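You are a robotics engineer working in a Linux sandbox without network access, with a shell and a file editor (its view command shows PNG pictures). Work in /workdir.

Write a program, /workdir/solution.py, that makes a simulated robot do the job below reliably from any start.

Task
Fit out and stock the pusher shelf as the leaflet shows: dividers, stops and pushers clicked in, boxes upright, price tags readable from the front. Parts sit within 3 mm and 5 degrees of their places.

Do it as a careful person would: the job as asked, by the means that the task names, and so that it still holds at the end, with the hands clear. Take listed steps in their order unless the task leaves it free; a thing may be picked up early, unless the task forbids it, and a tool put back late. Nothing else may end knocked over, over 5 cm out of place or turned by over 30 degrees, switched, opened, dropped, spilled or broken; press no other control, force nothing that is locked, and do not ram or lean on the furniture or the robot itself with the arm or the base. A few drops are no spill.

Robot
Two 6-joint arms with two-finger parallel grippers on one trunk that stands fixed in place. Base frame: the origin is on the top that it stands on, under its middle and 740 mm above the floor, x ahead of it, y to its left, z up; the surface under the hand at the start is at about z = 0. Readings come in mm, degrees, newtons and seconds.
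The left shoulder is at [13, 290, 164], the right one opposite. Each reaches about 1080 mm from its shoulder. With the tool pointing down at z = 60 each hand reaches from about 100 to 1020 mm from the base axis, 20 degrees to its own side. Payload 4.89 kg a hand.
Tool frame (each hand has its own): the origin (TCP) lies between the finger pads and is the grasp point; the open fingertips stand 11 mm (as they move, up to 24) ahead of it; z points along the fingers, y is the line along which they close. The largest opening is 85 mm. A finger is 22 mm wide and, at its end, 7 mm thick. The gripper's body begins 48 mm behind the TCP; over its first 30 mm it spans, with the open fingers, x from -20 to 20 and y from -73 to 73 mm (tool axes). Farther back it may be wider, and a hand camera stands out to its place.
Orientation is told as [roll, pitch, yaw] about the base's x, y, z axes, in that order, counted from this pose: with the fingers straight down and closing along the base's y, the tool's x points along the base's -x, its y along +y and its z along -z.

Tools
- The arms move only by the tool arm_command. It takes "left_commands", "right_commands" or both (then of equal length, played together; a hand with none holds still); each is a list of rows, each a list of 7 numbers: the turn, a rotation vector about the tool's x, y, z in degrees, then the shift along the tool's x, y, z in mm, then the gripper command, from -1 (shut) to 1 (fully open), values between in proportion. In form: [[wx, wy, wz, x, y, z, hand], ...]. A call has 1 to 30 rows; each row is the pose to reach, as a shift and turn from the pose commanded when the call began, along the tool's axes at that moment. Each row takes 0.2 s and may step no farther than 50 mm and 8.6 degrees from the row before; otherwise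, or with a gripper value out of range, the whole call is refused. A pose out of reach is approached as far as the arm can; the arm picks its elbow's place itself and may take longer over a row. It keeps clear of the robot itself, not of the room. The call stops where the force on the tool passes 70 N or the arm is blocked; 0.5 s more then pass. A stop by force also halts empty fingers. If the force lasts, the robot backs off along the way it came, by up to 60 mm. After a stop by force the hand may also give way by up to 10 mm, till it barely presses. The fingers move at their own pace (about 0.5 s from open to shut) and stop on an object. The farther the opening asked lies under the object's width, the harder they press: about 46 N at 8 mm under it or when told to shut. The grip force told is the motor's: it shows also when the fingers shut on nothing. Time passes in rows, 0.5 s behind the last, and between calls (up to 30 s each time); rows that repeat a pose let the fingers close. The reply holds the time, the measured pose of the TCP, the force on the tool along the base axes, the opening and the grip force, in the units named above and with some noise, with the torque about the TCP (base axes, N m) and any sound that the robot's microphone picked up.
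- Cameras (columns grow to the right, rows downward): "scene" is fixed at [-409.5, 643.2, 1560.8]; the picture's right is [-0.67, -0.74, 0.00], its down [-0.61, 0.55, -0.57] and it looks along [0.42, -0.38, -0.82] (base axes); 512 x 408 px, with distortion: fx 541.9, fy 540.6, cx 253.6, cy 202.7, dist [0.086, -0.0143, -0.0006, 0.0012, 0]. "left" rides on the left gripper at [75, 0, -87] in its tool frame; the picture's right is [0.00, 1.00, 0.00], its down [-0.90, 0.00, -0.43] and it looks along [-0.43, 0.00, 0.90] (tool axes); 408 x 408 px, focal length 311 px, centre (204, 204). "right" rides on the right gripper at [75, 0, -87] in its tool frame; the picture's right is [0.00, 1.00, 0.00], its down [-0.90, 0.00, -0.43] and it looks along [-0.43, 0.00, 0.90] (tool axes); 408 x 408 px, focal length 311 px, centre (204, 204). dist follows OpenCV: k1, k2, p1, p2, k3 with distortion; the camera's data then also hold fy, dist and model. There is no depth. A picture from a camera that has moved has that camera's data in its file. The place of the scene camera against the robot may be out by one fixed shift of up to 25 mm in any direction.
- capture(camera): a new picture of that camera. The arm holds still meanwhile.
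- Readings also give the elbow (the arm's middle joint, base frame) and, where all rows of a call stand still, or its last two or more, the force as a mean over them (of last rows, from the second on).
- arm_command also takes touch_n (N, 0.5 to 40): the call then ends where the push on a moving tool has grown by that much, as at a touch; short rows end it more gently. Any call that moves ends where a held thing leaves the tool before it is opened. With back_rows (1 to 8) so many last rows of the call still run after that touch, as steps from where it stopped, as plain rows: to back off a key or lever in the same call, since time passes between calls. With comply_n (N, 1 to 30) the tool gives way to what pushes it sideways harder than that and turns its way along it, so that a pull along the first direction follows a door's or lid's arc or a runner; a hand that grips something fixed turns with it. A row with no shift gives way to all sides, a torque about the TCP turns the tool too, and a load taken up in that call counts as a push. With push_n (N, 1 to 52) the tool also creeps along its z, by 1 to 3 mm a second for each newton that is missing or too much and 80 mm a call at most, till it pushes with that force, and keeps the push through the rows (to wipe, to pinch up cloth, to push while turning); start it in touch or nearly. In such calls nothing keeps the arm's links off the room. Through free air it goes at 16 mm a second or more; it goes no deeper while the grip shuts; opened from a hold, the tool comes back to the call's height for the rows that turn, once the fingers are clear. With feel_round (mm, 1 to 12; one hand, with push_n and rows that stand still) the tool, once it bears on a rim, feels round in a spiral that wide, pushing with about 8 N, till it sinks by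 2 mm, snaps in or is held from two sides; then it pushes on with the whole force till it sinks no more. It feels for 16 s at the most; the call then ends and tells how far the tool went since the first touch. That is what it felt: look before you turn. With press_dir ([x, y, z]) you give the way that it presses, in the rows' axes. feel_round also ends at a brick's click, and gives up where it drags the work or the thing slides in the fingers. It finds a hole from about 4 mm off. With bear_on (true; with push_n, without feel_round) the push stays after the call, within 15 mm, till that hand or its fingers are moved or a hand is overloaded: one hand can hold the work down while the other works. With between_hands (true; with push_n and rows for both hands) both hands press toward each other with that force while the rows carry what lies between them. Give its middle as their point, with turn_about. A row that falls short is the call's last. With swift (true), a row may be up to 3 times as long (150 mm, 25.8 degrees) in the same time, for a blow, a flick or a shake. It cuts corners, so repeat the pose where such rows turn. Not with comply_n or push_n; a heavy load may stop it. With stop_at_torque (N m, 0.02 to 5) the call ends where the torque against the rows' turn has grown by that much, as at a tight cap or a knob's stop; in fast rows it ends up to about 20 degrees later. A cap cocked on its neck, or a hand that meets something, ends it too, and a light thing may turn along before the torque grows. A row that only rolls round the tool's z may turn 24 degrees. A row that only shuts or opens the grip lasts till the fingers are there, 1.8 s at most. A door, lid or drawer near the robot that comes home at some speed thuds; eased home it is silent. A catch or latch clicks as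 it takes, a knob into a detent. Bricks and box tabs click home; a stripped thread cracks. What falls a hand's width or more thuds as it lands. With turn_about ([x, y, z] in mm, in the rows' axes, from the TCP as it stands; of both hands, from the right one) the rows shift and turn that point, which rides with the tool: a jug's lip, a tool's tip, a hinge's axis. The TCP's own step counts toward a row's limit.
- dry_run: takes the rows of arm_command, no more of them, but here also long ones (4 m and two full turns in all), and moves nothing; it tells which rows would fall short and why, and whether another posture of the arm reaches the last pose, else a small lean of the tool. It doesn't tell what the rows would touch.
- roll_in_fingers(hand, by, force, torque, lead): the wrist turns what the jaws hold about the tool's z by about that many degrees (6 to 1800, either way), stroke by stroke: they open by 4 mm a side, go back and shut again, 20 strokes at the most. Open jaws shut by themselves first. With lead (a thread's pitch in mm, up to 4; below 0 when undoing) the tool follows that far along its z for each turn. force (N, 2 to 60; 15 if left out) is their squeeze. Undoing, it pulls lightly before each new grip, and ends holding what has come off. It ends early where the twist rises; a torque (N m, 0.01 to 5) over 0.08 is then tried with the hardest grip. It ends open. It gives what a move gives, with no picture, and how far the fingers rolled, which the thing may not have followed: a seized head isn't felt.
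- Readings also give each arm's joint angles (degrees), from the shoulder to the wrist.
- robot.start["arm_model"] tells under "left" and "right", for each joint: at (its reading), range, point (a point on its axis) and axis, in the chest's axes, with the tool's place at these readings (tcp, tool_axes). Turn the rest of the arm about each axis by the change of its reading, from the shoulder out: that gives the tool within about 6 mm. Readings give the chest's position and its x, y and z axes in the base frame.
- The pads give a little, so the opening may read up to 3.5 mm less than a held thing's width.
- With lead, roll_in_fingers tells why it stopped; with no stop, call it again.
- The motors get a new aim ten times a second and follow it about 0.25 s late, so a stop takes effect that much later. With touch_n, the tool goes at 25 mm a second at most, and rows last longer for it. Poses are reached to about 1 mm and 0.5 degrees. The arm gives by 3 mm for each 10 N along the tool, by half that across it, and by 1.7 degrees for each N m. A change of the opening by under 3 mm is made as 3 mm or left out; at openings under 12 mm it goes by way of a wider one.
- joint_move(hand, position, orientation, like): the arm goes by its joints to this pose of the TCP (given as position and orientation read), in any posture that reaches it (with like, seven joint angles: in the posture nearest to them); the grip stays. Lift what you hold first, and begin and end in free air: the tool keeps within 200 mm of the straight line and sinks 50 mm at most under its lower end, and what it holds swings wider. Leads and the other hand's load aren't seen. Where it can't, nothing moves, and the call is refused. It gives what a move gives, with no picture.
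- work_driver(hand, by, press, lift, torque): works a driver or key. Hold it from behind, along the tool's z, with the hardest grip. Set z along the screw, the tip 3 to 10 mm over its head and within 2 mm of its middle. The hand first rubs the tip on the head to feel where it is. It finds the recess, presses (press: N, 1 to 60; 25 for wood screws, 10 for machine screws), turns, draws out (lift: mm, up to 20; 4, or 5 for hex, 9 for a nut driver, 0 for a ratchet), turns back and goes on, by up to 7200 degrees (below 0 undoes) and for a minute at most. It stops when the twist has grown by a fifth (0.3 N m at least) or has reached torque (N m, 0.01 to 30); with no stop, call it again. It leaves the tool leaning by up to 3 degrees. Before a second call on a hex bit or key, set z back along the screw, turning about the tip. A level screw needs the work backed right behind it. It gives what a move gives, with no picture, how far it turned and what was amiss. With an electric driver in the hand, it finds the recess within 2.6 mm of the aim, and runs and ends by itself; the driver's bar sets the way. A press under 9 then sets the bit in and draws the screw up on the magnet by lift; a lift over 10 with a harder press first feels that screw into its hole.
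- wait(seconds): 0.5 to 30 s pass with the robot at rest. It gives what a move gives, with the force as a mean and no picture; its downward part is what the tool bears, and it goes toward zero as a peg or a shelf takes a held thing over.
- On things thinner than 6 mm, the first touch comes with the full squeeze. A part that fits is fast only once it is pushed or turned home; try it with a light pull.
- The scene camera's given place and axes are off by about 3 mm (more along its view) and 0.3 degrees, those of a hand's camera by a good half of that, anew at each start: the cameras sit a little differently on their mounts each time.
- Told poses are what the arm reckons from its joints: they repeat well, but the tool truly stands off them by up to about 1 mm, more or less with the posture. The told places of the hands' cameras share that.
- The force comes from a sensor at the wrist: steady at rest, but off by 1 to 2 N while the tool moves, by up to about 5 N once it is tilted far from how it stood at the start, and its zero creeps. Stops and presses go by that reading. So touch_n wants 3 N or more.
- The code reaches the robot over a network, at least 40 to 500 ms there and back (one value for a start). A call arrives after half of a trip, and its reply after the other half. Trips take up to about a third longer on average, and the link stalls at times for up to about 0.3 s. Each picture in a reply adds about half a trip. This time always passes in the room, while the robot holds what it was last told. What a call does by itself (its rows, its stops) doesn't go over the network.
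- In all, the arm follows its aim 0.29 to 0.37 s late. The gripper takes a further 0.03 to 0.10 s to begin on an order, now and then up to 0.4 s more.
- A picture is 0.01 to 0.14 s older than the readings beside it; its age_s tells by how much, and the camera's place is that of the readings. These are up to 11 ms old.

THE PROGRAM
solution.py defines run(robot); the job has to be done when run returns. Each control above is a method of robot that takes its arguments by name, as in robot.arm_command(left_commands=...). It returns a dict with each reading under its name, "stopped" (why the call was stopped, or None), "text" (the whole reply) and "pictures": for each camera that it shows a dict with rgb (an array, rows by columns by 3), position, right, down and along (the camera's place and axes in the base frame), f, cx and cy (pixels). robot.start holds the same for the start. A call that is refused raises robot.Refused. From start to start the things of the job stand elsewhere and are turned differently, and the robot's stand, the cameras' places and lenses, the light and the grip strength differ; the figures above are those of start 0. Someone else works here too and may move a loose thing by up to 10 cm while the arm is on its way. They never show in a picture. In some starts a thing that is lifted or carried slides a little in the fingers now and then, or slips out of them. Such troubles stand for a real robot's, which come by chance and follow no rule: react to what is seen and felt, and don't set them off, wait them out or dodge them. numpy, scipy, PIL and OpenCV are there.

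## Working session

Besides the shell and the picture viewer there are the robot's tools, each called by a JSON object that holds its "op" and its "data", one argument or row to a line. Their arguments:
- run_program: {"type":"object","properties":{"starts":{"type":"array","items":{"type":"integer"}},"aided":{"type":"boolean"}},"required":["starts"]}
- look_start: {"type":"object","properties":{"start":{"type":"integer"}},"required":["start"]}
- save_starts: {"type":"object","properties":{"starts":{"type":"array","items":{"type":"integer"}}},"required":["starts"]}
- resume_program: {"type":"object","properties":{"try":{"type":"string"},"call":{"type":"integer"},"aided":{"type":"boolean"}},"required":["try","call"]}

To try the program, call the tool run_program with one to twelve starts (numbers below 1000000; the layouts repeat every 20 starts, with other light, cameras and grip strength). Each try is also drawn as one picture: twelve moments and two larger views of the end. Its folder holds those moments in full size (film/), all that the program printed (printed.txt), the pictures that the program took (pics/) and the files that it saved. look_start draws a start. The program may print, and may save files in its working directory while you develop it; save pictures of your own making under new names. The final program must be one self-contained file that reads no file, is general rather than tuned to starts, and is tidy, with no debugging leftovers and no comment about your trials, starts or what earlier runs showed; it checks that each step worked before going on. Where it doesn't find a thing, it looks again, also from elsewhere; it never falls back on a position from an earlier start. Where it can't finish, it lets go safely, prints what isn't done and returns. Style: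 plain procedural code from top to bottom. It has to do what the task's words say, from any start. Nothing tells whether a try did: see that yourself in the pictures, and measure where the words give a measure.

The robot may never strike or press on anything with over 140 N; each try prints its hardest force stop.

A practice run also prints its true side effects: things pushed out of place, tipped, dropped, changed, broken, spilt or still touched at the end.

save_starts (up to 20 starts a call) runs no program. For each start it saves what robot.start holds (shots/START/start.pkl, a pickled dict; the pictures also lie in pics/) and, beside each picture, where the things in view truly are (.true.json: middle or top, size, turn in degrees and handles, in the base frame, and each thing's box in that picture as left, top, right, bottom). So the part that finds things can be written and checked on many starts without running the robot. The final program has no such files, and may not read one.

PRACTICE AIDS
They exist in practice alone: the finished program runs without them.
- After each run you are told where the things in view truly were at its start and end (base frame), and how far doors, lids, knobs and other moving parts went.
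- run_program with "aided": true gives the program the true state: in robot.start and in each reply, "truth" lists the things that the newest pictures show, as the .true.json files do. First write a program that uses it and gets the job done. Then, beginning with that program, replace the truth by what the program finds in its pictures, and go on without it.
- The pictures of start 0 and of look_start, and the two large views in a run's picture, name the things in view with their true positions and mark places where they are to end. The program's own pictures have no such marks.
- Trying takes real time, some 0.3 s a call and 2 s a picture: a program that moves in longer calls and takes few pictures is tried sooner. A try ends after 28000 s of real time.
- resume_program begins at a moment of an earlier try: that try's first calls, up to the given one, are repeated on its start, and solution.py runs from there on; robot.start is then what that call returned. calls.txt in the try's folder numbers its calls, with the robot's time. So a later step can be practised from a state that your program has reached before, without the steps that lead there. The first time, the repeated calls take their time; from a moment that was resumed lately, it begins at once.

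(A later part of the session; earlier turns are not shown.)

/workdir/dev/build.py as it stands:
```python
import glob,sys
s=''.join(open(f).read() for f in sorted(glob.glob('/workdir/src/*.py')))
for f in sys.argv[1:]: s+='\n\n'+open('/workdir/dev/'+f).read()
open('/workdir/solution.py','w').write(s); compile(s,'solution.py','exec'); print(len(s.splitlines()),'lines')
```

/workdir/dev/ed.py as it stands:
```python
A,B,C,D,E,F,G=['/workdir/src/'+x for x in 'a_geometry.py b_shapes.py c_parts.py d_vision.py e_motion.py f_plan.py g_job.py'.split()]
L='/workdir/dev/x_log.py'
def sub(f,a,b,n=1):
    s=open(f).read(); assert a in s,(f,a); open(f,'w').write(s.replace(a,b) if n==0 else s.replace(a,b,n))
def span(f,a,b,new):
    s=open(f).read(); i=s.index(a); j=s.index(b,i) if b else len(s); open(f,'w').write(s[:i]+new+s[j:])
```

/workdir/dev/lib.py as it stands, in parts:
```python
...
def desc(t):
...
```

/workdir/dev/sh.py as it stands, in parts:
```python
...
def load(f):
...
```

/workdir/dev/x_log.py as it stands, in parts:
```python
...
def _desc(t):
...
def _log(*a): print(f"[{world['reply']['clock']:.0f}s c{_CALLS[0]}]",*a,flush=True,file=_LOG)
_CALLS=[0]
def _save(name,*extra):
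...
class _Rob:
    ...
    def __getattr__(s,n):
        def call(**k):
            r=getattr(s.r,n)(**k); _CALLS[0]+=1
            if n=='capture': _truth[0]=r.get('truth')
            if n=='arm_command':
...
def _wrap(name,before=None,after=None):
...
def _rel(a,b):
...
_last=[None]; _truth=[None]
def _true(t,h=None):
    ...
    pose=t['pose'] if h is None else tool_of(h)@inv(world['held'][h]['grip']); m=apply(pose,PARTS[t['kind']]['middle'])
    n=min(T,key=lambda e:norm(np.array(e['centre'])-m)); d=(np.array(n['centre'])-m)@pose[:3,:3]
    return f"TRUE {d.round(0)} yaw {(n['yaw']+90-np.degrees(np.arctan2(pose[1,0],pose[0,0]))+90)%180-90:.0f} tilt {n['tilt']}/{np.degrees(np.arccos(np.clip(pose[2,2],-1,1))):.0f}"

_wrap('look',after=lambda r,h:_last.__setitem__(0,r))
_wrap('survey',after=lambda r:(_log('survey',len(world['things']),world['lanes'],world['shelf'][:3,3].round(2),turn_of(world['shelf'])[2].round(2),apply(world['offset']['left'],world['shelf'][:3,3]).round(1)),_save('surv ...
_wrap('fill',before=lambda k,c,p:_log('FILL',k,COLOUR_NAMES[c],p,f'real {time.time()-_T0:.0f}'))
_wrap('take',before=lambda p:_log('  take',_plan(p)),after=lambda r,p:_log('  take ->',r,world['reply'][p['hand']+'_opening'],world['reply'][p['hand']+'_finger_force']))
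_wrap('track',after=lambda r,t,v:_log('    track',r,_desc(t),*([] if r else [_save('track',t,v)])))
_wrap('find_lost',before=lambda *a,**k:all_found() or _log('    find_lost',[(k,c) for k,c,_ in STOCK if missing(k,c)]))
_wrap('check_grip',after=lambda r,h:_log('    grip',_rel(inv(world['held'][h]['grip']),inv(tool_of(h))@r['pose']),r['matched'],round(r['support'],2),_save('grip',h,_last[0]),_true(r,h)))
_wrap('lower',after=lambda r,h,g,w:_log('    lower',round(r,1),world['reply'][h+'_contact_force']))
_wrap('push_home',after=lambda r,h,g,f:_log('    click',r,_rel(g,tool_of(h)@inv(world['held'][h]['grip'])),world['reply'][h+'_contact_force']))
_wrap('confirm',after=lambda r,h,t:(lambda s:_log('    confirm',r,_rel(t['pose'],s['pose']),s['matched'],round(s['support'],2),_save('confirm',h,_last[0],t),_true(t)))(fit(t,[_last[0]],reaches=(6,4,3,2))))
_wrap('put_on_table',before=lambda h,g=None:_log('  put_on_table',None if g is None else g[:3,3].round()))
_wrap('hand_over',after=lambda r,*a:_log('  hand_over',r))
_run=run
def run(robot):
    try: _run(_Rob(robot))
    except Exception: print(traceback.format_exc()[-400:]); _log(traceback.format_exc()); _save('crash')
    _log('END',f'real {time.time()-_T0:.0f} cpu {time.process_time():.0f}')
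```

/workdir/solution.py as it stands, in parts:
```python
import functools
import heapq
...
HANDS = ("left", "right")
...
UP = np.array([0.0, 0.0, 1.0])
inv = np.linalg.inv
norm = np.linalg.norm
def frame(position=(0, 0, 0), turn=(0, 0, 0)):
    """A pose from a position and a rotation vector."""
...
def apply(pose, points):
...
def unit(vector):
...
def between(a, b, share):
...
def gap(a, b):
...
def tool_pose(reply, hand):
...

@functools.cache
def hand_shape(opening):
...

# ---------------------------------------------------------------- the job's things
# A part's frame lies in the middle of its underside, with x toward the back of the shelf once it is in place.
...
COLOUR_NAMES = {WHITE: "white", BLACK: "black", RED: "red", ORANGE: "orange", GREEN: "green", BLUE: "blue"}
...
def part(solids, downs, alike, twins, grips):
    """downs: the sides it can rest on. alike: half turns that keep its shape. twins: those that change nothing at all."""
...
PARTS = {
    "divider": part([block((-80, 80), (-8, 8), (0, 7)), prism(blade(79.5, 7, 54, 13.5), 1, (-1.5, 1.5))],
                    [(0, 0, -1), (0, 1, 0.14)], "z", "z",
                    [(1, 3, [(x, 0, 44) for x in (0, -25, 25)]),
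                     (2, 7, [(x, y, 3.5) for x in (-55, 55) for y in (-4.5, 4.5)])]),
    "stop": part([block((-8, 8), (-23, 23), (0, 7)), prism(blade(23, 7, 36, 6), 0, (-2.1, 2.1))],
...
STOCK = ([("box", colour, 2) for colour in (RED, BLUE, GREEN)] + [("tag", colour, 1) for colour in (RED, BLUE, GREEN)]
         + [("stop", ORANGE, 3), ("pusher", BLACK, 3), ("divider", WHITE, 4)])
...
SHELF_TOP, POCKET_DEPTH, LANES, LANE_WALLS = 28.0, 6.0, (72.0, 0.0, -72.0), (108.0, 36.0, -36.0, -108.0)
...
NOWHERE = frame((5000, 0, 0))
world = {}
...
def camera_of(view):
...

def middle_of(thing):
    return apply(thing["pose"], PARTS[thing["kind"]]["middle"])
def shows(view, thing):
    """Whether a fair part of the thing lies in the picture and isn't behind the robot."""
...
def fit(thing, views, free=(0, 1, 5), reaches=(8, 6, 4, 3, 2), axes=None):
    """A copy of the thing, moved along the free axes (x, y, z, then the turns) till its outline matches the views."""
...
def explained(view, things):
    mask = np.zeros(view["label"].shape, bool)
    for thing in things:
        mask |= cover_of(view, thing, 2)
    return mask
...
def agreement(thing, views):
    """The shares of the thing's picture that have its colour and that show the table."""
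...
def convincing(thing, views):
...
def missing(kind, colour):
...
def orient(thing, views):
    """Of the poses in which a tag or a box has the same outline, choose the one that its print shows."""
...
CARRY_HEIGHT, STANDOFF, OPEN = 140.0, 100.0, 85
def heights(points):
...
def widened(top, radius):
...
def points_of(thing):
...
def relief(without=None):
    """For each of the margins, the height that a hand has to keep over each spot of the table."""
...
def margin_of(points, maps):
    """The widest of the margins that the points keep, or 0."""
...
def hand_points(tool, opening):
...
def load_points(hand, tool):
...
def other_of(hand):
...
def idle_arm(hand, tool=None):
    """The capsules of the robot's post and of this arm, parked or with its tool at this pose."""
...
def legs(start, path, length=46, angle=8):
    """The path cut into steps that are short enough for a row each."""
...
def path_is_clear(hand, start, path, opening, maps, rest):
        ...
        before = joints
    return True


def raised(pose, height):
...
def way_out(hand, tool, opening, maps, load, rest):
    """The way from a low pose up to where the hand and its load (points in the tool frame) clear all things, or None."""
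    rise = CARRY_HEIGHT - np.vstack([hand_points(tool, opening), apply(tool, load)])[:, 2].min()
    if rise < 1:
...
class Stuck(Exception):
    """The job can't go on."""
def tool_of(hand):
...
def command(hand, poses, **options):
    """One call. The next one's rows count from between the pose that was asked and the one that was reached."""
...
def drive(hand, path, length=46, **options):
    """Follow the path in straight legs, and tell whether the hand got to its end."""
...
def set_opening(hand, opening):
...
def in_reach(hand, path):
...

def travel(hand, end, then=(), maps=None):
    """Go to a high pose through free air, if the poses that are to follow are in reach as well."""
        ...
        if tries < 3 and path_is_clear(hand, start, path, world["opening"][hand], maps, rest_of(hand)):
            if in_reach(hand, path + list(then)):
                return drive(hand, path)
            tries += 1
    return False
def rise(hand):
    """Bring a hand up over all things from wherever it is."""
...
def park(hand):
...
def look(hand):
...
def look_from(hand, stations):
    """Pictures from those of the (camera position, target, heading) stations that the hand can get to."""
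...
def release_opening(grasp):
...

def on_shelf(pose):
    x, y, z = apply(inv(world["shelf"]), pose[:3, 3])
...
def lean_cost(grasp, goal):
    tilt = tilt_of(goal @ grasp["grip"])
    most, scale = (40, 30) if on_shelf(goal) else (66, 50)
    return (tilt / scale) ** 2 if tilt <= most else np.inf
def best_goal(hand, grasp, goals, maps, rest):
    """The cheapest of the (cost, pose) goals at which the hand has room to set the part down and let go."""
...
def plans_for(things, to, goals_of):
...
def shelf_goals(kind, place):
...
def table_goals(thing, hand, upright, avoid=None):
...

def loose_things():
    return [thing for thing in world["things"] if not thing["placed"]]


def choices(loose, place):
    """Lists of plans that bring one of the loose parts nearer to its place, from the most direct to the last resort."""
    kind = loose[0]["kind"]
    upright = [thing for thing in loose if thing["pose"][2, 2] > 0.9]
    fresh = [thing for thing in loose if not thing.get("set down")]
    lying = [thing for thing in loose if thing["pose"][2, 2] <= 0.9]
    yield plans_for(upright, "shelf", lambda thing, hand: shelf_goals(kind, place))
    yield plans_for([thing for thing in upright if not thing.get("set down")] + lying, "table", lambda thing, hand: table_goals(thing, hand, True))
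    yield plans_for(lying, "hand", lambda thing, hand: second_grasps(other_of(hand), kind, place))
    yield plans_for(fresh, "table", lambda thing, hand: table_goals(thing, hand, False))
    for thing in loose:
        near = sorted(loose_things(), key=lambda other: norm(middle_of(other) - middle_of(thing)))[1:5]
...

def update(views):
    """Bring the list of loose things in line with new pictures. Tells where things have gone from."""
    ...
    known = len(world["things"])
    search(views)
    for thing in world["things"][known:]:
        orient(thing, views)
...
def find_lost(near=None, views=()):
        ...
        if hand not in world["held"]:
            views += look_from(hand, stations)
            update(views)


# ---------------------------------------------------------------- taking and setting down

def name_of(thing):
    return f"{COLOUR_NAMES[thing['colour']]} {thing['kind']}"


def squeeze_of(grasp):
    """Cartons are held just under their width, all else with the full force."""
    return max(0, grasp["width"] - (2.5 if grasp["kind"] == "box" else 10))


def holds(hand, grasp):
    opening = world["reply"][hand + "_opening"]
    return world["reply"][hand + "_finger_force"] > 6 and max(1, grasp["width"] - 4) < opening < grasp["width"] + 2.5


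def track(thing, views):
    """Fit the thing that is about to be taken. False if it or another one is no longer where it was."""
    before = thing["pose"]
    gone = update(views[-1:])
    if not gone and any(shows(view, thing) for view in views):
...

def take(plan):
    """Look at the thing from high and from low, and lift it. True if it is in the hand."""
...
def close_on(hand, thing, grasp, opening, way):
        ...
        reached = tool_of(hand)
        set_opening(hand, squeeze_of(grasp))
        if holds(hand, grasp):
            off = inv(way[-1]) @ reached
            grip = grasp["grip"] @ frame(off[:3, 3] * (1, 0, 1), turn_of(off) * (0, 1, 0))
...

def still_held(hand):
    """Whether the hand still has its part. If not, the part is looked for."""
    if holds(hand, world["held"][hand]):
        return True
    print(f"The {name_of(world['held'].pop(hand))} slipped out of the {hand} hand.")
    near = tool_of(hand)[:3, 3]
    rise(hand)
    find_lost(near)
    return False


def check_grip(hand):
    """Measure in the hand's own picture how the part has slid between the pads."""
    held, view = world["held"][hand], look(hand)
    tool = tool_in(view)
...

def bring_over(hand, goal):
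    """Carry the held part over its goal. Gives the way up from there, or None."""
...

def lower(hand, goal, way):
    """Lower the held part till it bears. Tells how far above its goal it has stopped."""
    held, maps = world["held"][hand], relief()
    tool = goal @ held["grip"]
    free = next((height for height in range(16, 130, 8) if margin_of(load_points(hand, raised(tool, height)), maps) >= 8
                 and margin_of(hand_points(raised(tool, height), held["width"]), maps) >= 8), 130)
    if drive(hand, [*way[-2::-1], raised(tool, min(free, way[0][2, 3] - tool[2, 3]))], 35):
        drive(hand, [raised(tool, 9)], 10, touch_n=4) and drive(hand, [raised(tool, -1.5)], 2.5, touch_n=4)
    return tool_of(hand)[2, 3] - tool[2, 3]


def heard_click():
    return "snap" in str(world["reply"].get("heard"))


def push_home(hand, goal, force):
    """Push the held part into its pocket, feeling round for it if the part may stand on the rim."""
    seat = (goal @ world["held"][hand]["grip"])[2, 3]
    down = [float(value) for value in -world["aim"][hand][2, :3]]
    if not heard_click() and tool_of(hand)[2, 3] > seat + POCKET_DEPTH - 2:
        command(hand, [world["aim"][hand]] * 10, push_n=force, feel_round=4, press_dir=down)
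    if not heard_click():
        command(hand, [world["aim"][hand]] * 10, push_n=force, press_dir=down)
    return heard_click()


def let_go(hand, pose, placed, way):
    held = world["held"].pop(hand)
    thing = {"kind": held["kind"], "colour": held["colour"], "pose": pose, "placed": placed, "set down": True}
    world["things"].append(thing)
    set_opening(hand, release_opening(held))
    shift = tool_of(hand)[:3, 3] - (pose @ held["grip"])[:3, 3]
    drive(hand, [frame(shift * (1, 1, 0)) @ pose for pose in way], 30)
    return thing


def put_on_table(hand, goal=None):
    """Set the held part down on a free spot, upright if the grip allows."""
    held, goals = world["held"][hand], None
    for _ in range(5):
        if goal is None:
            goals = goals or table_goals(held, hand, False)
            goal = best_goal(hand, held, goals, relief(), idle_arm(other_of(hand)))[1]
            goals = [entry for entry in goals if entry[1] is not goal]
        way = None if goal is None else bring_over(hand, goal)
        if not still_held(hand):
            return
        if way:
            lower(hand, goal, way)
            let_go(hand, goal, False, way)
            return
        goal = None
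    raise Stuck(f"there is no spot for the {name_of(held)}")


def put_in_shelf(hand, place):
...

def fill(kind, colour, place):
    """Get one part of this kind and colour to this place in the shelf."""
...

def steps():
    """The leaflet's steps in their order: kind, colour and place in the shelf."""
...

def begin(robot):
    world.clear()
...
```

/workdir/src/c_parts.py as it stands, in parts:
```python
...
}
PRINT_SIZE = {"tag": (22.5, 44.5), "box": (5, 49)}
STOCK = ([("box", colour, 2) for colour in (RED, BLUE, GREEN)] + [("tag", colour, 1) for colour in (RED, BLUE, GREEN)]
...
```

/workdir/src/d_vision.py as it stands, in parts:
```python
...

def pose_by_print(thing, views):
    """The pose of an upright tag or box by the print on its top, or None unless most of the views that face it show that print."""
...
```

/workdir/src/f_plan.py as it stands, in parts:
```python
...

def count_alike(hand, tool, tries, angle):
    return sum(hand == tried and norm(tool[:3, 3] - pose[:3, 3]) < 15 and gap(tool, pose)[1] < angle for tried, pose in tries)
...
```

```bash
cd /workdir; grep -c 'click False' runs/01[45]_start*/log.txt | tr '\n' ' '; python3 - <<'EOF'
exec(open('/workdir/dev/ed.py').read())
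sub(C,'"box": (5, 49)','"box": (5.2, 50.2)')
span(D,'def pose_by_print(',None,'''def seen_by_print(thing, views):
    """A copy of an upright tag or box, moved to where the print on its top shows; None if most views that face it show none."""
    top = face_points(thing, np.linspace(-11, 11, 9), np.linspace(-25, 25, 21), 2 * PARTS[thing["kind"]]["middle"][2])
    offsets = [print_offset(thing, view) for view in views
               if unit(camera_of(view)[:3, 3] - top[4, 10])[2] > 0.7 and in_plain_view(view, thing, top)]
    read = [offset for offset in offsets if offset is not None]
    if 2 * len(read) < len(offsets):
        return None
    x, y, turn = np.mean(read or [(0, 0, 0)], axis=0)
    seen = {**thing, "pose": thing["pose"] @ frame((x, y, 0), (0, 0, turn))}
    orient(seen, views)
    return seen
''')
sub(E,'''np.vstack([hand_points(tool, opening), apply(tool, load)])[:, 2].min()''','''np.vstack([hand_points(tool, opening), apply(tool, load) - 15 * UP])[:, 2].min()''')
sub(E,'''            if in_reach(hand, path + list(then)):
                return drive(hand, path)
''','''            if in_reach(hand, path + list(then)):
                return drive(hand, path) or back_off(hand, [start] + legs(start, path))
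''')
sub(E,'''def travel(''','''def back_off(hand, poses):
    """After a move along these poses that something has blocked, go back the way it came."""
    if "blocked" in str(world["reply"]["stopped"]):
        drive(hand, poses[np.argmin([gap(pose, tool_of(hand))[0] for pose in poses])::-1])
    return False


def travel(''')
sub(F,'''    for thing in things:
        maps, own =''','''    for thing in itertools.filterfalse(lies_under_another, things):
        maps, own =''')
sub(F,'''def count_alike(''','''def lies_under_another(thing):
    others = [points_of(other) for other in loose_things() if other is not thing]
    top = cv2.erode(widened(heights(np.vstack(others + [np.zeros((1, 3))])), 2), np.ones((9, 9), np.uint8))
    return not margin_of(points_of(thing) + 6 * UP, [top])


def count_alike(''')
sub(F,'''def loose_things():
    return [thing for thing in world["things"] if not thing["place"]]


''','')
sub(D,'''def middle_of(thing):''','''def loose_things():
    return [thing for thing in world["things"] if not thing["place"]]


def middle_of(thing):''')
span(F,'def on_shelf(','@functools','''def over_shelf(points):
    return (abs(apply(inv(world["shelf"]), points)[..., :2]) < (110, 122)).all(-1).any()


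''')
sub(F,'if on_shelf(goal) else','if over_shelf(goal[:3, 3]) else')
span(F,'def choices(','    upright =','''def choices(loose, place):
    """Lists of plans that bring one of the loose parts nearer to its place, from the most direct to the last resort.

    Whatever lies astray on the shelf is dealt with first.
    """
    kind, colour = loose[0]["kind"], loose[0]["colour"]
    strays = [thing for thing in loose_things() if over_shelf(points_of(thing))]
    yield plans_for([thing for thing in strays if (thing["kind"], thing["colour"]) != (kind, colour)],
                    "table", lambda thing, hand: table_goals(thing, hand, False))
    loose = [thing for thing in loose if over_shelf(points_of(thing))] or loose
''')

sub(G,'def update(views):','def update(views, any_pose=False):')
sub(G,'''    search(views)
    for thing in world["things"][known:]:''','''    search(views, any_pose=any_pose)
    for thing in world["things"][known:]:''')
sub(G,'''            views += look_from(hand, stations)
            update(views)
''','''            views += look_from(hand, stations)
            update(views, any_pose=len(views) > 2)


def sits_right(thing, views):
    seen = seen_by_print(thing, views)
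    return seen is not None and any(max(np.divide(gap(seen["pose"], goal), (2.2, 3.5))) < 1
                                    for _, goal in shelf_goals(thing["kind"], thing["place"]))


def inspect_shelf(hand, views=()):
    """Look at the tags and boxes in the shelf from three sides. Those that don't sit right count as loose again."""
    goods = [thing for thing in world["things"] if thing["place"] and thing["kind"] in PRINT_SIZE]
    if goods:
        views = [*views, *look_from(hand, stations_round(apply(world["shelf"], (-30, 0, 60)), (-85, 0, 85), 230, 70))]
    for thing in [thing for thing in goods if not sits_right(thing, views)]:
        print(f"A {name_of(thing)} doesn't sit right and is put in again.")
        seen = seen_by_print(thing, views)
        thing.update(seen or {}, place=None)
        if seen is None:
            forget(thing)
    if len([thing for thing in world["things"] if thing["kind"] in PRINT_SIZE and over_shelf(points_of(thing))]) < len(goods):
        find_lost(world["shelf"][:3, 3], views)
''')
span(G,'def squeeze_of(','def take(','''def holds(hand, grasp, force=1):
    opening = world["reply"][hand + "_opening"]
    return world["reply"][hand + "_finger_force"] > force and max(1, grasp["width"] - 9.5) < opening < grasp["width"] + 2.5


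def shut_fingers(hand, grasp):
    """Grip with the full force, but a carton just under its width, and anew a little narrower if it has given."""
    opening = world["opening"][hand]
    for squeeze in (2.5, 5.5, 8.5) if grasp["kind"] == "box" else (10,):
        set_opening(hand, max(0, grasp["width"] - squeeze))
        if holds(hand, grasp, 4):
            return True
        set_opening(hand, opening)
    return False


def track(thing, views):
    """Fit the thing that is about to be taken. False if it or another one is no longer where it was."""
    before = thing["pose"]
    gone = update(views[-1:])
    if not gone and any(shows(view, thing) for view in views):
        fitted = fit(thing, views, reaches=(8, 5, 3, 2))
        own, bare = agreement(thing, views[-1:])
        if convincing(fitted, views[-1:]):
            thing.update(fitted)
            orient(thing, views)
        elif shows(views[-1], thing) and (own < 0.35 or bare > 0.1):
            gone = [middle_of(thing)]
            forget(thing)
    if gone and not all_found():
        rise(views[-1]["hand"])
        find_lost(gone[0], views[-1:])
    distance, angle = gap(before, thing["pose"])
    return not gone and distance < 4 and angle < 5


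''')
sub(G,'''        set_opening(hand, squeeze_of(grasp))
        if holds(hand, grasp):
''','''        if shut_fingers(hand, grasp):
''')
sub(G,'''            return True
        set_opening(hand, opening)
    drive(hand, way[::-3]''','''            return True
    drive(hand, way[::-3]''')
span(G,'def still_held(','def bring_over(','''def still_held(hand):
    """Whether the hand still has its part. If not, the part is looked for, and what it may have hit is looked over."""
    if holds(hand, world["held"][hand]):
        return True
    print(f"The {name_of(world['held'].pop(hand))} slipped out of the {hand} hand.")
    near = tool_of(hand)[:3, 3]
    rise(hand)
    find_lost(near)
    if norm((near - world["shelf"][:3, 3])[:2]) < 280:
        inspect_shelf(hand)
    return False


''')
span(G,'def lower(','def heard_click(','''def lower(hand, goal, way):
    """Lower the held part till it bears, by feel wherever it may hang lower than it should. Tells how far above its goal it stops."""
    held, maps = world["held"][hand], relief()
    tool = goal @ held["grip"]
    free = next((height for height in range(6, 130, 8) if margin_of(load_points(hand, raised(tool, height)), maps) >= 8
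                 and margin_of(hand_points(raised(tool, height), held["width"]), maps) >= 8), 130)
    if drive(hand, [*way[-2::-1], raised(tool, min(free + SLIDE, way[0][2, 3] - tool[2, 3]))], 35):
        drive(hand, [raised(tool, 9)], 10, touch_n=4) and drive(hand, [raised(tool, -1.5)], 2.5, touch_n=4)
    return height_over(hand, goal)


def height_over(hand, goal):
    return tool_of(hand)[2, 3] - (goal @ world["held"][hand]["grip"])[2, 3]


''')
span(G,'def push_home(','# ---------------------------------------------------------------- the job','''def push_home(hand, goal, force):
    """Push the held part into its pocket, feeling round for it if the part may stand on the rim."""
    down = [float(value) for value in -world["aim"][hand][2, :3]]
    if not heard_click() and height_over(hand, goal) > POCKET_DEPTH - 2:
        command(hand, [world["aim"][hand]] * 10, push_n=force, feel_round=4, press_dir=down)
    if not heard_click() and holds(hand, world["held"][hand]):
        command(hand, [world["aim"][hand]] * 10, push_n=force, press_dir=down)
    return heard_click()


def let_go(hand, pose, place, way):
    held = world["held"].pop(hand)
    thing = {"kind": held["kind"], "colour": held["colour"], "pose": pose, "place": place, "set down": True}
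    world["things"].append(thing)
    set_opening(hand, release_opening(held))
    shift = tool_of(hand)[:3, 3] - (pose @ held["grip"])[:3, 3]
    drive(hand, [frame(shift * (1, 1, 0)) @ pose for pose in way], 30)
    return thing


def put_on_table(hand, goal=None):
    """Set the held part down on a free spot, upright if the grip allows."""
    held = world["held"][hand]
    goals = table_goals(held, hand, False)
    for _ in range(6):
        goal = best_goal(hand, held, goals, relief(), idle_arm(other_of(hand)))[1] if goal is None else goal
        way = None if goal is None else bring_over(hand, goal)
        if not still_held(hand):
            return
        if way:
            lower(hand, goal, way)
            if still_held(hand):
                let_go(hand, goal, None, way)
            return
        goals, goal = [entry for entry in goals if goal is None or max(np.divide(gap(entry[1], goal), (50, 45))) > 1], None
    raise Stuck(f"there is no spot for the {name_of(held)}")


def put_in_shelf(hand, place):
    """Bring the held part to its place in the shelf, or else back to the table.

    Tags and boxes are set in and then looked at; all other parts have to click.
    """
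    held = world["held"][hand]
    goals = [(gap(tool_of(hand), goal @ held["grip"])[1] / 400, goal) for _, goal in shelf_goals(held["kind"], place)]
    goal = best_goal(hand, held, goals, relief(), idle_arm(other_of(hand)))[1]
    goal = min(goals, key=lambda entry: entry[0])[1] if goal is None else goal
    way = bring_over(hand, goal)
    if way and holds(hand, held):
        if lower(hand, goal, way) < SLIDE and holds(hand, held):
            if held["kind"] == "tag" and height_over(hand, goal) > 2:
                push_home(hand, goal, 12)
            if held["kind"] in PRINT_SIZE:
                seated = held["kind"] == "box" or height_over(hand, goal) < 2
                thing = let_go(hand, goal, place if seated else None, way)
                set_opening(hand, OPEN)
                view = look(hand)
                if seated and (print_offset(thing, view) is None or not sits_right(thing, [view])):
                    inspect_shelf(hand, [view])
                return
            if push_home(hand, goal, 48):
                let_go(hand, goal, place, way)
                return
        drive(hand, way, 30)
    if still_held(hand):
        put_on_table(hand)


def has_slid(hand, thing):
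    """Whether both cameras show that the held thing has slid between the pads. If so, the grip is noted anew."""
    views = [look(either) for either in HANDS]
    seen = fit(thing, views, (0, 2, 4), (12, 8, 5, 3, 2), tool_of(hand))
    slid = convincing(seen, views) and max(np.divide(gap(seen["pose"], thing["pose"]), (4, 6))) > 1
    if slid:
        world["held"][hand]["grip"] = inv(seen["pose"]) @ tool_of(hand)
    return slid


def hand_over(giver, goal, grasp):
    """Hold the part out and take it with the other hand. True if that hand has it then."""
    taker, held = other_of(giver), world["held"][giver]
    if not travel(giver, goal @ held["grip"]) or not holds(giver, held):
        return False
    thing = {**held, "pose": tool_of(giver) @ inv(held["grip"])}
    way = [thing["pose"] @ grasp["grip"] @ frame((0, 0, -back)) for back in (0, 20, 40, STANDOFF)]
    world["opening"][taker] = OPEN
    passed = (travel(taker, way[-1], way[:1]) and holds(giver, held) and not has_slid(giver, thing)
              and close_on(taker, thing, grasp, grasp["width"] + 14, way))
    if passed:
        del world["held"][giver]
        set_opening(giver, release_opening(held))
        drive(giver, [world["aim"][giver] @ frame((0, 0, -STANDOFF))], 25)
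    park(giver if passed else taker)
    return passed


''')
span(G,'def fill(','def steps(','''def advance(kind, colour, place):
    """Take one thing and bring it where it helps most to get such a part to this place in the shelf."""
    for search_round in range(3):
        loose = [thing for thing in loose_things() if (thing["kind"], thing["colour"]) == (kind, colour)]
        if loose:
            break
        if search_round == 2:
            raise Stuck(f"no {COLOUR_NAMES[colour]} {kind} can be found")
        find_lost()
    plan = start_on(loose, place)
    hand = plan["hand"]
    world["failed"].append((hand, plan["tool"]))
    if not take(plan):
        return
    if plan["to"] == "hand" and hand_over(hand, plan["goal"], plan["second"]):
        hand = world["active"] = other_of(hand)
    if not still_held(hand):
        return
    if plan["to"] == "shelf" or hand != plan["hand"]:
        put_in_shelf(hand, place)
    else:
        put_on_table(hand, plan["goal"] if plan["to"] == "table" else None)


''')
span(G,'def begin(',None,'''def open_steps():
    filled = [thing["place"] for thing in world["things"]]
    return [step for step in steps() if step[2] not in filled]


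def stock_shelf():
    """Work on the first step that is open till none is left and the whole shelf has been looked over."""
    tries = {step: [] for step in steps()}
    while open_steps():
        kind, colour, place = step = open_steps()[0]
        world["failed"] = tries[step]
        if len(tries[step]) == 16:
            raise Stuck(f"no {COLOUR_NAMES[colour]} {kind} could be brought to its place")
        advance(kind, colour, place)
        if not open_steps():
            inspect_shelf(world["active"])


def begin(robot):
    world.clear()
    world.update({"robot": robot, "reply": robot.start, "aim": {hand: tool_pose(robot.start, hand) for hand in HANDS},
                  "opening": dict.fromkeys(HANDS, OPEN), "mount": dict.fromkeys(HANDS, np.eye(4)),
                  "offset": dict.fromkeys(HANDS, np.eye(4)), "table colour": {}, "far edge": np.inf, "shelf": NOWHERE,
                  "leaflet": NOWHERE, "lanes": None, "things": [], "held": {}, "active": "left"})
    for hand in HANDS:
        drive(hand, [raised(tool_of(hand), max(0, 340 - tool_of(hand)[2, 3]))])


def withdraw(hand):
    """Set down what the hand may still hold, right under it if there is no better spot, and take the arm aside."""
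    with contextlib.suppress(Stuck):
        if hand in world["held"]:
            put_on_table(hand)
    if hand in world["held"]:
        high = world["aim"][hand]
        drive(hand, [raised(high, -high[2, 3])], 10, touch_n=4)
        set_opening(hand, release_opening(world["held"].pop(hand)))
        drive(hand, [high], 30)
    park(hand)


def run(robot):
    try:
        begin(robot)
        survey()
        stock_shelf()
    except (Stuck, robot.Refused) as reason:
        print("Stopped:", reason)
    for hand in sorted(HANDS, key=lambda hand: hand not in world["held"]):
        try:
            withdraw(hand)
        except (Stuck, robot.Refused) as reason:
            print("Not done: clearing the hand:", reason)
    if not world["lanes"]:
        print("Not done: the whole job.")
    for kind, colour, (x, y, _) in open_steps() if world["lanes"] else ():
        print(f"Not done: the {COLOUR_NAMES[colour]} {kind} {x:+.0f} mm back and {y:+.0f} mm left of the shelf's middle.")
''')
sub(A,'import functools','import contextlib\nimport functools')
# dev log
sub(L,"_wrap('fill',before=lambda k,c,p:_log('FILL',k,COLOUR_NAMES[c],p,f'real {time.time()-_T0:.0f}'))","_wrap('advance',before=lambda k,c,p:len(world['failed']) or _log('FILL',k,COLOUR_NAMES[c],p,f'real {time.time()-_T0:.0f}'))")
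span(L,"_wrap('find_lost'","_wrap('lower'",'''_wrap('find_lost',before=lambda *a,**k:all_found() or _log('    find_lost',[(k,c) for k,c,_ in STOCK if missing(k,c)]))
_search=search
def search(views,stock=STOCK,any_pose=False):
    n=len(world['things']); t0=time.process_time(); go=any_pose and not all_found()
    k=_save('search',None,views,_truths[-len(views):]) if go else None
    _search(views,stock,any_pose)
    if go or (world.get('failed') is not None and len(world['things'])>n): _log('    search',k,len(views),f'{time.process_time()-t0:.0f}s',[_desc(t)+(' LEAN ' if t.get('leaning') else ' ')+_true(t) for t in world['things'][n:]])
def _slid(r,h,t):
    v=_views[-2:]; s=fit(t,v,(0,2,4),(12,8,5,3,2),tool_of(h)); _log('    has_slid',r,_rel(t['pose'],s['pose']),s['matched'],round(s['support'],2),convincing(s,v),_save('slid',t,v),_true(t))
_wrap('has_slid',after=_slid)
def _sits(r,t,v):
    s=seen_by_print(t,v); _log('    sits',r,name_of(t),len(v),s and _rel(t['pose'],s['pose']),_true(t),*([] if r else [_save('sits',t,v)]))
_wrap('sits_right',after=_sits)
''')
span(L,"_wrap('confirm'","_wrap('put_on_table'",'')
sub(L,"_wrap('look',after=lambda r,h:_last.__setitem__(0,r))","_views=[]; _wrap('look',after=lambda r,h:(_views.append(r),_views.__delitem__(slice(0,-3))))")
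sub(L,"if n=='capture': _truth[0]=r.get('truth')","if n=='capture': _truths.append(r.get('truth')); _truth[0]=[e for T in _truths[-3:][::-1] if T for e in (T.get('things') if isinstance(T,dict) else T)]")
sub(L,"_CALLS=[0]","_CALLS=[0]; _truths=[]")
sub(L,"    n=min(T,key=lambda e:norm(np.array(e['centre'])-m))","    T=[e for e in T if t['kind'] in e['name']]\n    if not T: return ''\n    n=min(T,key=lambda e:norm(np.array(e['centre'])-m))")
EOF
cat > dev/x_drop.py <<'EOF'
_rng=np.random.default_rng(int(time.time()*1000)%100000); _travel=travel
def travel(hand,end,then=(),maps=None):
    if hand in world['held'] and len(world['held'])==1 and _rng.random()<0.25:
        start=world['aim'][hand]; share=_rng.choice([0,0,_rng.random(),_rng.random(),1]); mid=between(start,end,share)
        if share==0 or _travel(hand,mid):
            _log('  DROP',name_of(world['held'][hand]),mid[:3,3].round(),round(share,2))
            set_opening(hand,world['held'][hand]['width']+12); command(hand,[world['aim'][hand]]*3)
            return False
    return _travel(hand,end,then,maps)
EOF
python3 dev/build.py x_log.py; python3 -m pyflakes solution.py 2>&1 | head; export OMP_NUM_THREADS=1; cat > /tmp/t.py <<'EOF'
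import sys; sys.argv=['x']
exec(open('/workdir/dev/lib.py').read()); exec(open('/workdir/dev/sh.py').read())
for f in sorted(glob.glob('/workdir/runs/015*/*track.pkl')):
    t,v=load(f); ft=fit(t,v,reaches=(8,5,3,2)); print(f[14:],desc(t)[:30],np.round(agreement(t,v[-1:]),2),ft['matched'],round(ft['support'],2),np.round(gap(t['pose'],ft['pose']),1))
EOF
python3 /tmp/t.py
```

```text
runs/014_start0/log.txt:0 runs/014_start1/log.txt:0 runs/014_start19/log.txt:13 runs/014_start3/log.txt:3 runs/014_start5/log.txt:11 runs/014_start7/log.txt:13 runs/015_start0/log.txt:0 runs/015_start1/log.txt:0 runs/015_start13/log.txt:0 runs/015_start16/log.txt:0 runs/015_start19/log.txt:0 runs/015_start3/log.txt:2 runs/015_start5/log.txt:0 runs/015_start7/log.txt:0 1863 lines
python3.13: No module named pyflakes
015_start0/014_track.pkl red tag (254.7,-479.2,8.0) yaw [0. 1.] 48 0.39 [0. 0.]
015_start0/039_track.pkl green box (413.9,-227.1,45.0)  [0.35 0.3 ] 178 0.89 [0. 0.]
015_start0/049_track.pkl green box (285.8,-238.7,45.0)  [0.42 0.16] 216 0.95 [0.1 0.3]
015_start0/053_track.pkl black pusher (377.7,320.0,33.0 [0.59 0.34] 99 1.0 [1.  0.1]
015_start0/060_track.pkl black pusher (340.0,300.0,33.0 [0.53 0.39] 97 1.0 [1.2 0.4]
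015_start0/061_track.pkl black pusher (340.8,299.7,33.0 [0.46 0.4 ] 95 1.0 [0.4 0. ]
015_start0/062_track.pkl black pusher (340.9,299.7,33.0 [0.64 0.28] 93 0.98 [0.6 0.2]
015_start1/035_track.pkl red box (439.0,-242.3,45.0) ya [0.84 0.  ] 113 0.98 [0.4 0.2]
015_start13/043_track.pkl blue box (360.6,-370.7,45.0) y [0.68 0.02] 60 0.51 [0.5 0.6]
015_start13/044_track.pkl blue box (359.5,-373.0,45.0) y [0.67 0.06] 70 0.59 [3.6 0.9]
015_start13/045_track.pkl blue box (363.0,-369.8,45.0) y [0.58 0.05] 128 0.54 [0.4 0.5]
015_start13/046_track.pkl blue box (360.6,-372.2,45.0) y [0.56 0.06] 134 0.57 [0.1 0.3]
015_start13/047_track.pkl blue box (358.9,-369.2,45.0) y [0.75 0.07] 68 0.58 [1.2 2.9]
015_start13/048_track.pkl blue box (360.5,-370.9,45.0) y [0.6  0.06] 136 0.58 [0.2 0.3]
015_start13/049_track.pkl blue box (363.2,-368.3,45.0) y [0.56 0.06] 139 0.59 [0.3 1. ]
015_start13/050_track.pkl blue box (362.6,-368.1,45.0) y [0.69 0.03] 68 0.58 [0.6 1.4]
015_start13/051_track.pkl blue box (363.3,-367.9,45.0) y [0.63 0.05] 130 0.57 [ 3.7 10.5]
015_start16/026_track.pkl black pusher (303.8,429.7,33.0 [0.84 0.09] 95 0.99 [0. 0.]
015_start19/057_track.pkl black pusher (268.6,345.0,33.0 [0.72 0.22] 101 1.0 [0.2 0.5]
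015_start19/058_track.pkl black pusher (268.3,344.8,33.0 [0.77 0.2 ] 97 1.0 [0.3 0.2]
015_start19/059_track.pkl black pusher (268.2,344.8,33.0 [0.54 0.32] 96 0.99 [1.3 0.2]
015_start5/034_track.pkl black pusher (400.0,500.0,33.0 [0.72 0.27] 101 1.0 [1.2 0.3]
015_start7/062_track.pkl black pusher (135.8,265.7,33.0 [0. 1.] 94 0.52 [0. 0.]
```

```bash
cd /workdir && wc -l src/*.py && cat src/a_geometry.py src/b_shapes.py
```

```text
  112 src/a_geometry.py
  115 src/b_shapes.py
   64 src/c_parts.py
  546 src/d_vision.py
  250 src/e_motion.py
  237 src/f_plan.py
  460 src/g_job.py
 1784 total
import contextlib
import functools
import heapq
import itertools

import cv2
import numpy as np
from scipy.ndimage import map_coordinates
from scipy.optimize import least_squares
from scipy.spatial import ConvexHull, cKDTree
from scipy.spatial.transform import Rotation

HANDS = ("left", "right")
SIDE = {"left": 1.0, "right": -1.0}
OPEN = 85
UP = np.array([0.0, 0.0, 1.0])
inv = np.linalg.inv
norm = np.linalg.norm


def frame(position=(0, 0, 0), turn=(0, 0, 0)):
    """A pose from a position and a rotation vector."""
    pose = np.eye(4)
    pose[:3, :3] = Rotation.from_rotvec(np.array(turn, float), degrees=True).as_matrix()
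    pose[:3, 3] = position
    return pose


def turn_of(pose):
    return Rotation.from_matrix(pose[:3, :3]).as_rotvec(degrees=True)


def apply(pose, points):
    return np.asarray(points, float) @ pose[:3, :3].T + pose[:3, 3]


def unit(vector):
    return vector / np.maximum(norm(vector, axis=-1, keepdims=True), 1e-9)


def between(a, b, share):
    pose = a @ frame(turn=share * turn_of(inv(a) @ b))
    pose[:3, 3] = a[:3, 3] + share * (b[:3, 3] - a[:3, 3])
    return pose


def gap(a, b):
    return norm(a[:3, 3] - b[:3, 3]), norm(turn_of(inv(a) @ b))


TOOL_DOWN = frame(turn=(0, 180, 0))
CAMERA_MOUNT = frame((75, 0, -87), (0, -25.5, 0)) @ frame(turn=(0, 0, 90))
ARM_BASE = np.array([60.0, 420.0, 164.0])
UPPER_ARM, FOREARM, WRIST_ASIDE, WRIST_LINK, WRIST_TO_TCP = 425.0, 392.0, 134.0, 100.0, 242.0
JOINT_RANGE = np.array([[-165, 165], [-90, 107], [12, 161], [-60, 268], [15, 165], [-171, 171]])


def mirror(hand):
    return np.diag([1.0, -SIDE[hand], 1.0, 1.0])


def arm_chain(hand, joints):
    """The tool's pose and the arm's corner points for six joint angles."""
    pan, lift, elbow, pitch, swing, roll = joints
    base = frame(ARM_BASE * (1, -1, 1), (0, 0, pan))
    upper = base @ frame(turn=(0, lift, 0))
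    fore = upper @ frame((0, 0, UPPER_ARM), (0, elbow, 0))
    wrist = fore @ frame((0, WRIST_ASIDE, FOREARM), (0, -pitch, 0))
    head = wrist @ frame((WRIST_LINK, 0, 0), (90 - swing, 0, 0))
    tool = head @ frame((0, 0, -WRIST_TO_TCP), (0, 0, -roll)) @ TOOL_DOWN
    flip = mirror(hand)
    return [flip @ link @ flip for link in (base, upper, fore, wrist, head, tool)]


def arm_joints(hand, tool):
    """The joint angles that give this tool pose with the elbow up, or None."""
    tool = mirror(hand) @ tool @ mirror(hand)
    head = tool[:3, 3] - WRIST_TO_TCP * tool[:3, 2] - ARM_BASE * (1, -1, 1)
    if np.hypot(*head[:2]) < WRIST_ASIDE + 15:
        return None
    pan = np.arctan2(head[1], head[0]) - np.arcsin(WRIST_ASIDE / np.hypot(*head[:2]))
    out, aside = np.array([np.cos(pan), np.sin(pan), 0]), np.array([-np.sin(pan), np.cos(pan), 0])
    link = unit(np.cross(tool[:3, 2], aside))
    wrist = head - WRIST_LINK * link
    reach = np.hypot(wrist @ out, wrist[2])
    bend = (reach ** 2 - UPPER_ARM ** 2 - FOREARM ** 2) / (2 * UPPER_ARM * FOREARM)
    if abs(bend) > 1:
        return None
    elbow = np.arccos(bend)
    lift = np.arctan2(wrist @ out, wrist[2]) - np.arctan2(FOREARM * np.sin(elbow), UPPER_ARM + FOREARM * bend)
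    pitch = lift + elbow + np.arctan2(link[2], link @ out)
    swing = np.arccos(tool[:3, 2] @ aside)
    roll = np.arctan2(link @ tool[:3, 1], -link @ tool[:3, 0])
    joints = np.degrees([pan, lift, elbow, pitch, swing, roll])
    joints[3] = (joints[3] + 76) % 360 - 76
    inside = (joints > JOINT_RANGE[:, 0]) & (joints < JOINT_RANGE[:, 1])
    return joints if inside.all() else None


def tool_pose(reply, hand):
    pose = frame(reply[hand + "_position"])
    pose[:3, :3] = Rotation.from_euler("xyz", reply[hand + "_orientation"], degrees=True).as_matrix()
    return pose @ TOOL_DOWN


def camera_over(position, target, heading):
    """The tool pose that puts the hand camera at position, aimed at target, the fingers toward heading."""
    along = unit(np.subtract(target, position).astype(float))
    right = unit(np.cross(frame(turn=(0, 0, heading))[:3, 0], along))
    camera = frame(position)
    camera[:3, :3] = np.column_stack([right, np.cross(along, right), along])
    return camera @ inv(CAMERA_MOUNT)


# ---------------------------------------------------------------- shapes

def solid(corners):
    """A convex body: its corners, its face planes and its sharp edges."""
    corners = np.array(corners, float)
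    hull = ConvexHull(corners)
    edges = []
    for face, others in enumerate(hull.neighbors):
        for other in others[others > face]:
            if hull.equations[face, :3] @ hull.equations[other, :3] < 0.999:
                ends = corners[np.intersect1d(hull.simplices[face], hull.simplices[other])]
                edges.append([*ends, hull.equations[face, :3], hull.equations[other, :3]])
    return {"corners": corners, "planes": np.unique(hull.equations.round(4) + 0.0, axis=0), "edges": np.array(edges),
            "faces": corners[hull.simplices]}


def block(xs, ys, zs):
    return solid(list(itertools.product(xs, ys, zs)))


def prism(outline, axis, ends):
    return solid([np.insert(np.array(point, float), axis, end) for point in outline for end in ends])


def ring(centre, radius, count=12):
    angles = np.arange(count) * 2 * np.pi / count
    return np.column_stack([np.cos(angles), np.sin(angles)]) * radius + centre


def blade(half, low, high, radius):
    """The outline of a plate whose upper corners are rounded."""
    arc = ring((half - radius, high - radius), radius, 16)[:5]
    return [(side * x, z) for x, z in [(half, low), *arc] for side in (-1, 1)]


def skin(solids, step):
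    """Points that cover the surfaces of these bodies, about one step apart."""
    points = []
    for a, b, c in np.concatenate([body["faces"] for body in solids]):
        count = int(max(norm(b - a), norm(c - a), norm(c - b)) / step * 1.5) + 1
        i, j = np.triu_indices(count + 1)
        points.append(a + np.outer(i / count, b - a) + np.outer(1 - j / count, c - a))
    points = np.concatenate(points)
    return points[np.unique(np.round(points / step), axis=0, return_index=True)[1]]


def depth_in(solids, points):
    """How deep each point lies in the bodies; outside, about minus its distance."""
    return -np.min([(points @ body["planes"][:, :3].T + body["planes"][:, 3]).max(-1) for body in solids], axis=0)


def outline_marks(solids, step):
    """Points along the sharp edges, each with the edge's direction and the normals of its two faces."""
    marks = []
    for start, end, first, second in np.concatenate([body["edges"] for body in solids]):
        count = max(1, round(norm(end - start) / step))
        marks += [[start + (end - start) * (k + 0.5) / count, unit(end - start), first, second] for k in range(count)]
    return np.array(marks)


def fingertip(opening):
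    """The finger's knuckle (y, z) and the z of its tip in the tool frame."""
    y = opening / 2 + 7.5
    z = np.sqrt(57.5 ** 2 - (y - 13.2) ** 2) - 77.5
    return np.array([y, z]), z + 44.5


@functools.cache
def hand_shape(opening):
    """The bodies of a hand in its tool frame, and points on them."""
    knuckle, tip = fingertip(opening)
    swing = 0.695 - np.arcsin((knuckle[0] - 13.2) / 57.5)
    heel, crank = knuckle + (18, -6.5), np.array([30.6 + 32 * np.cos(swing), 32 * np.sin(swing) - 84])
    pad = opening / 2
    back = [(pad + 7, tip - 2.5), (pad + 10.2, tip - 6), (pad + 12, tip - 10), (pad + 14.2, tip - 20),
            (pad + 14.2, knuckle[1]), (pad + 7, knuckle[1])]
    fingers, links = [], []
    for side in ((1, 1), (-1, 1)):
        fingers += [block((-11, 11), (side[0] * pad, side[0] * (pad + 7.5)), (tip - 38, tip)), prism(np.multiply(back, side), 0, (-8.5, 8.5))]
        for a, b, half in ((knuckle, heel, 14), (knuckle, (13.2, -77.5), 19.5), (heel, crank, 14), (crank, (30.6, -84), 6)):
            links.append(prism(np.vstack([ring(a, 6.8, 8), ring(b, 6.8, 8)]) * side, 0, (-half, half)))
    body = [prism([(-16, -48), (16, -48), (-43, -80), (43, -80), (-36, -102), (36, -102)], 0, (-16, 16)),
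            prism(ring((0, 0), 39), 2, (-100, -200)), block((-56, -30), (-17, 17), (-123, -82)),
            prism([(36, -126), (36, -114), (64, -93), (89, -82), (99, -107)], 1, (-16, 16))]
    return {"seen": fingers + links + body[:1], "solids": fingers + links + body,
            "points": np.vstack([skin(fingers, 2.5), skin(links, 5), skin(body, 7)])}


def hand_points(tool, opening):
    return apply(tool, hand_shape(min(round(opening), OPEN))["points"])


def arm_capsules(hand, joints):
    """An arm as capsules (start, end, radius), from its base to the gripper's body."""
    base, upper, fore, wrist, head, tool = arm_chain(hand, joints)
    inward = -SIDE[hand] * base[:3, 1]
    shoulder, elbow = base[:3, 3], fore[:3, 3]
    return [(shoulder * (1, 1, 0), shoulder - 104 * UP, 72), (shoulder, shoulder + 138 * inward, 52),
            (shoulder + 138 * inward, elbow + 138 * inward, 60), (elbow + 138 * inward, elbow, 60),
            (elbow, wrist[:3, 3] - WRIST_ASIDE * inward, 42), (wrist[:3, 3] - (WRIST_ASIDE + 15) * inward, wrist[:3, 3], 42),
            (apply(wrist, (-20, 0, 0)), head[:3, 3], 42), (apply(tool, (0, 0, -265)), apply(tool, (0, 0, -100)), 42)]


TRUNK = [(np.zeros(3), 150 * UP, 50), (np.array([-100.0, 0, 0]), np.array([-100.0, 0, 900]), 25)]


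def room_to(capsules, points):
    """The smallest distance from the points to the capsules."""
    room = np.inf
    for start, end, radius in capsules:
        share = np.clip((points - start) @ (end - start) / ((end - start) @ (end - start)), 0, 1)
        room = min(room, norm(points - start - np.outer(share, end - start), axis=1).min() - radius)
    return room
```

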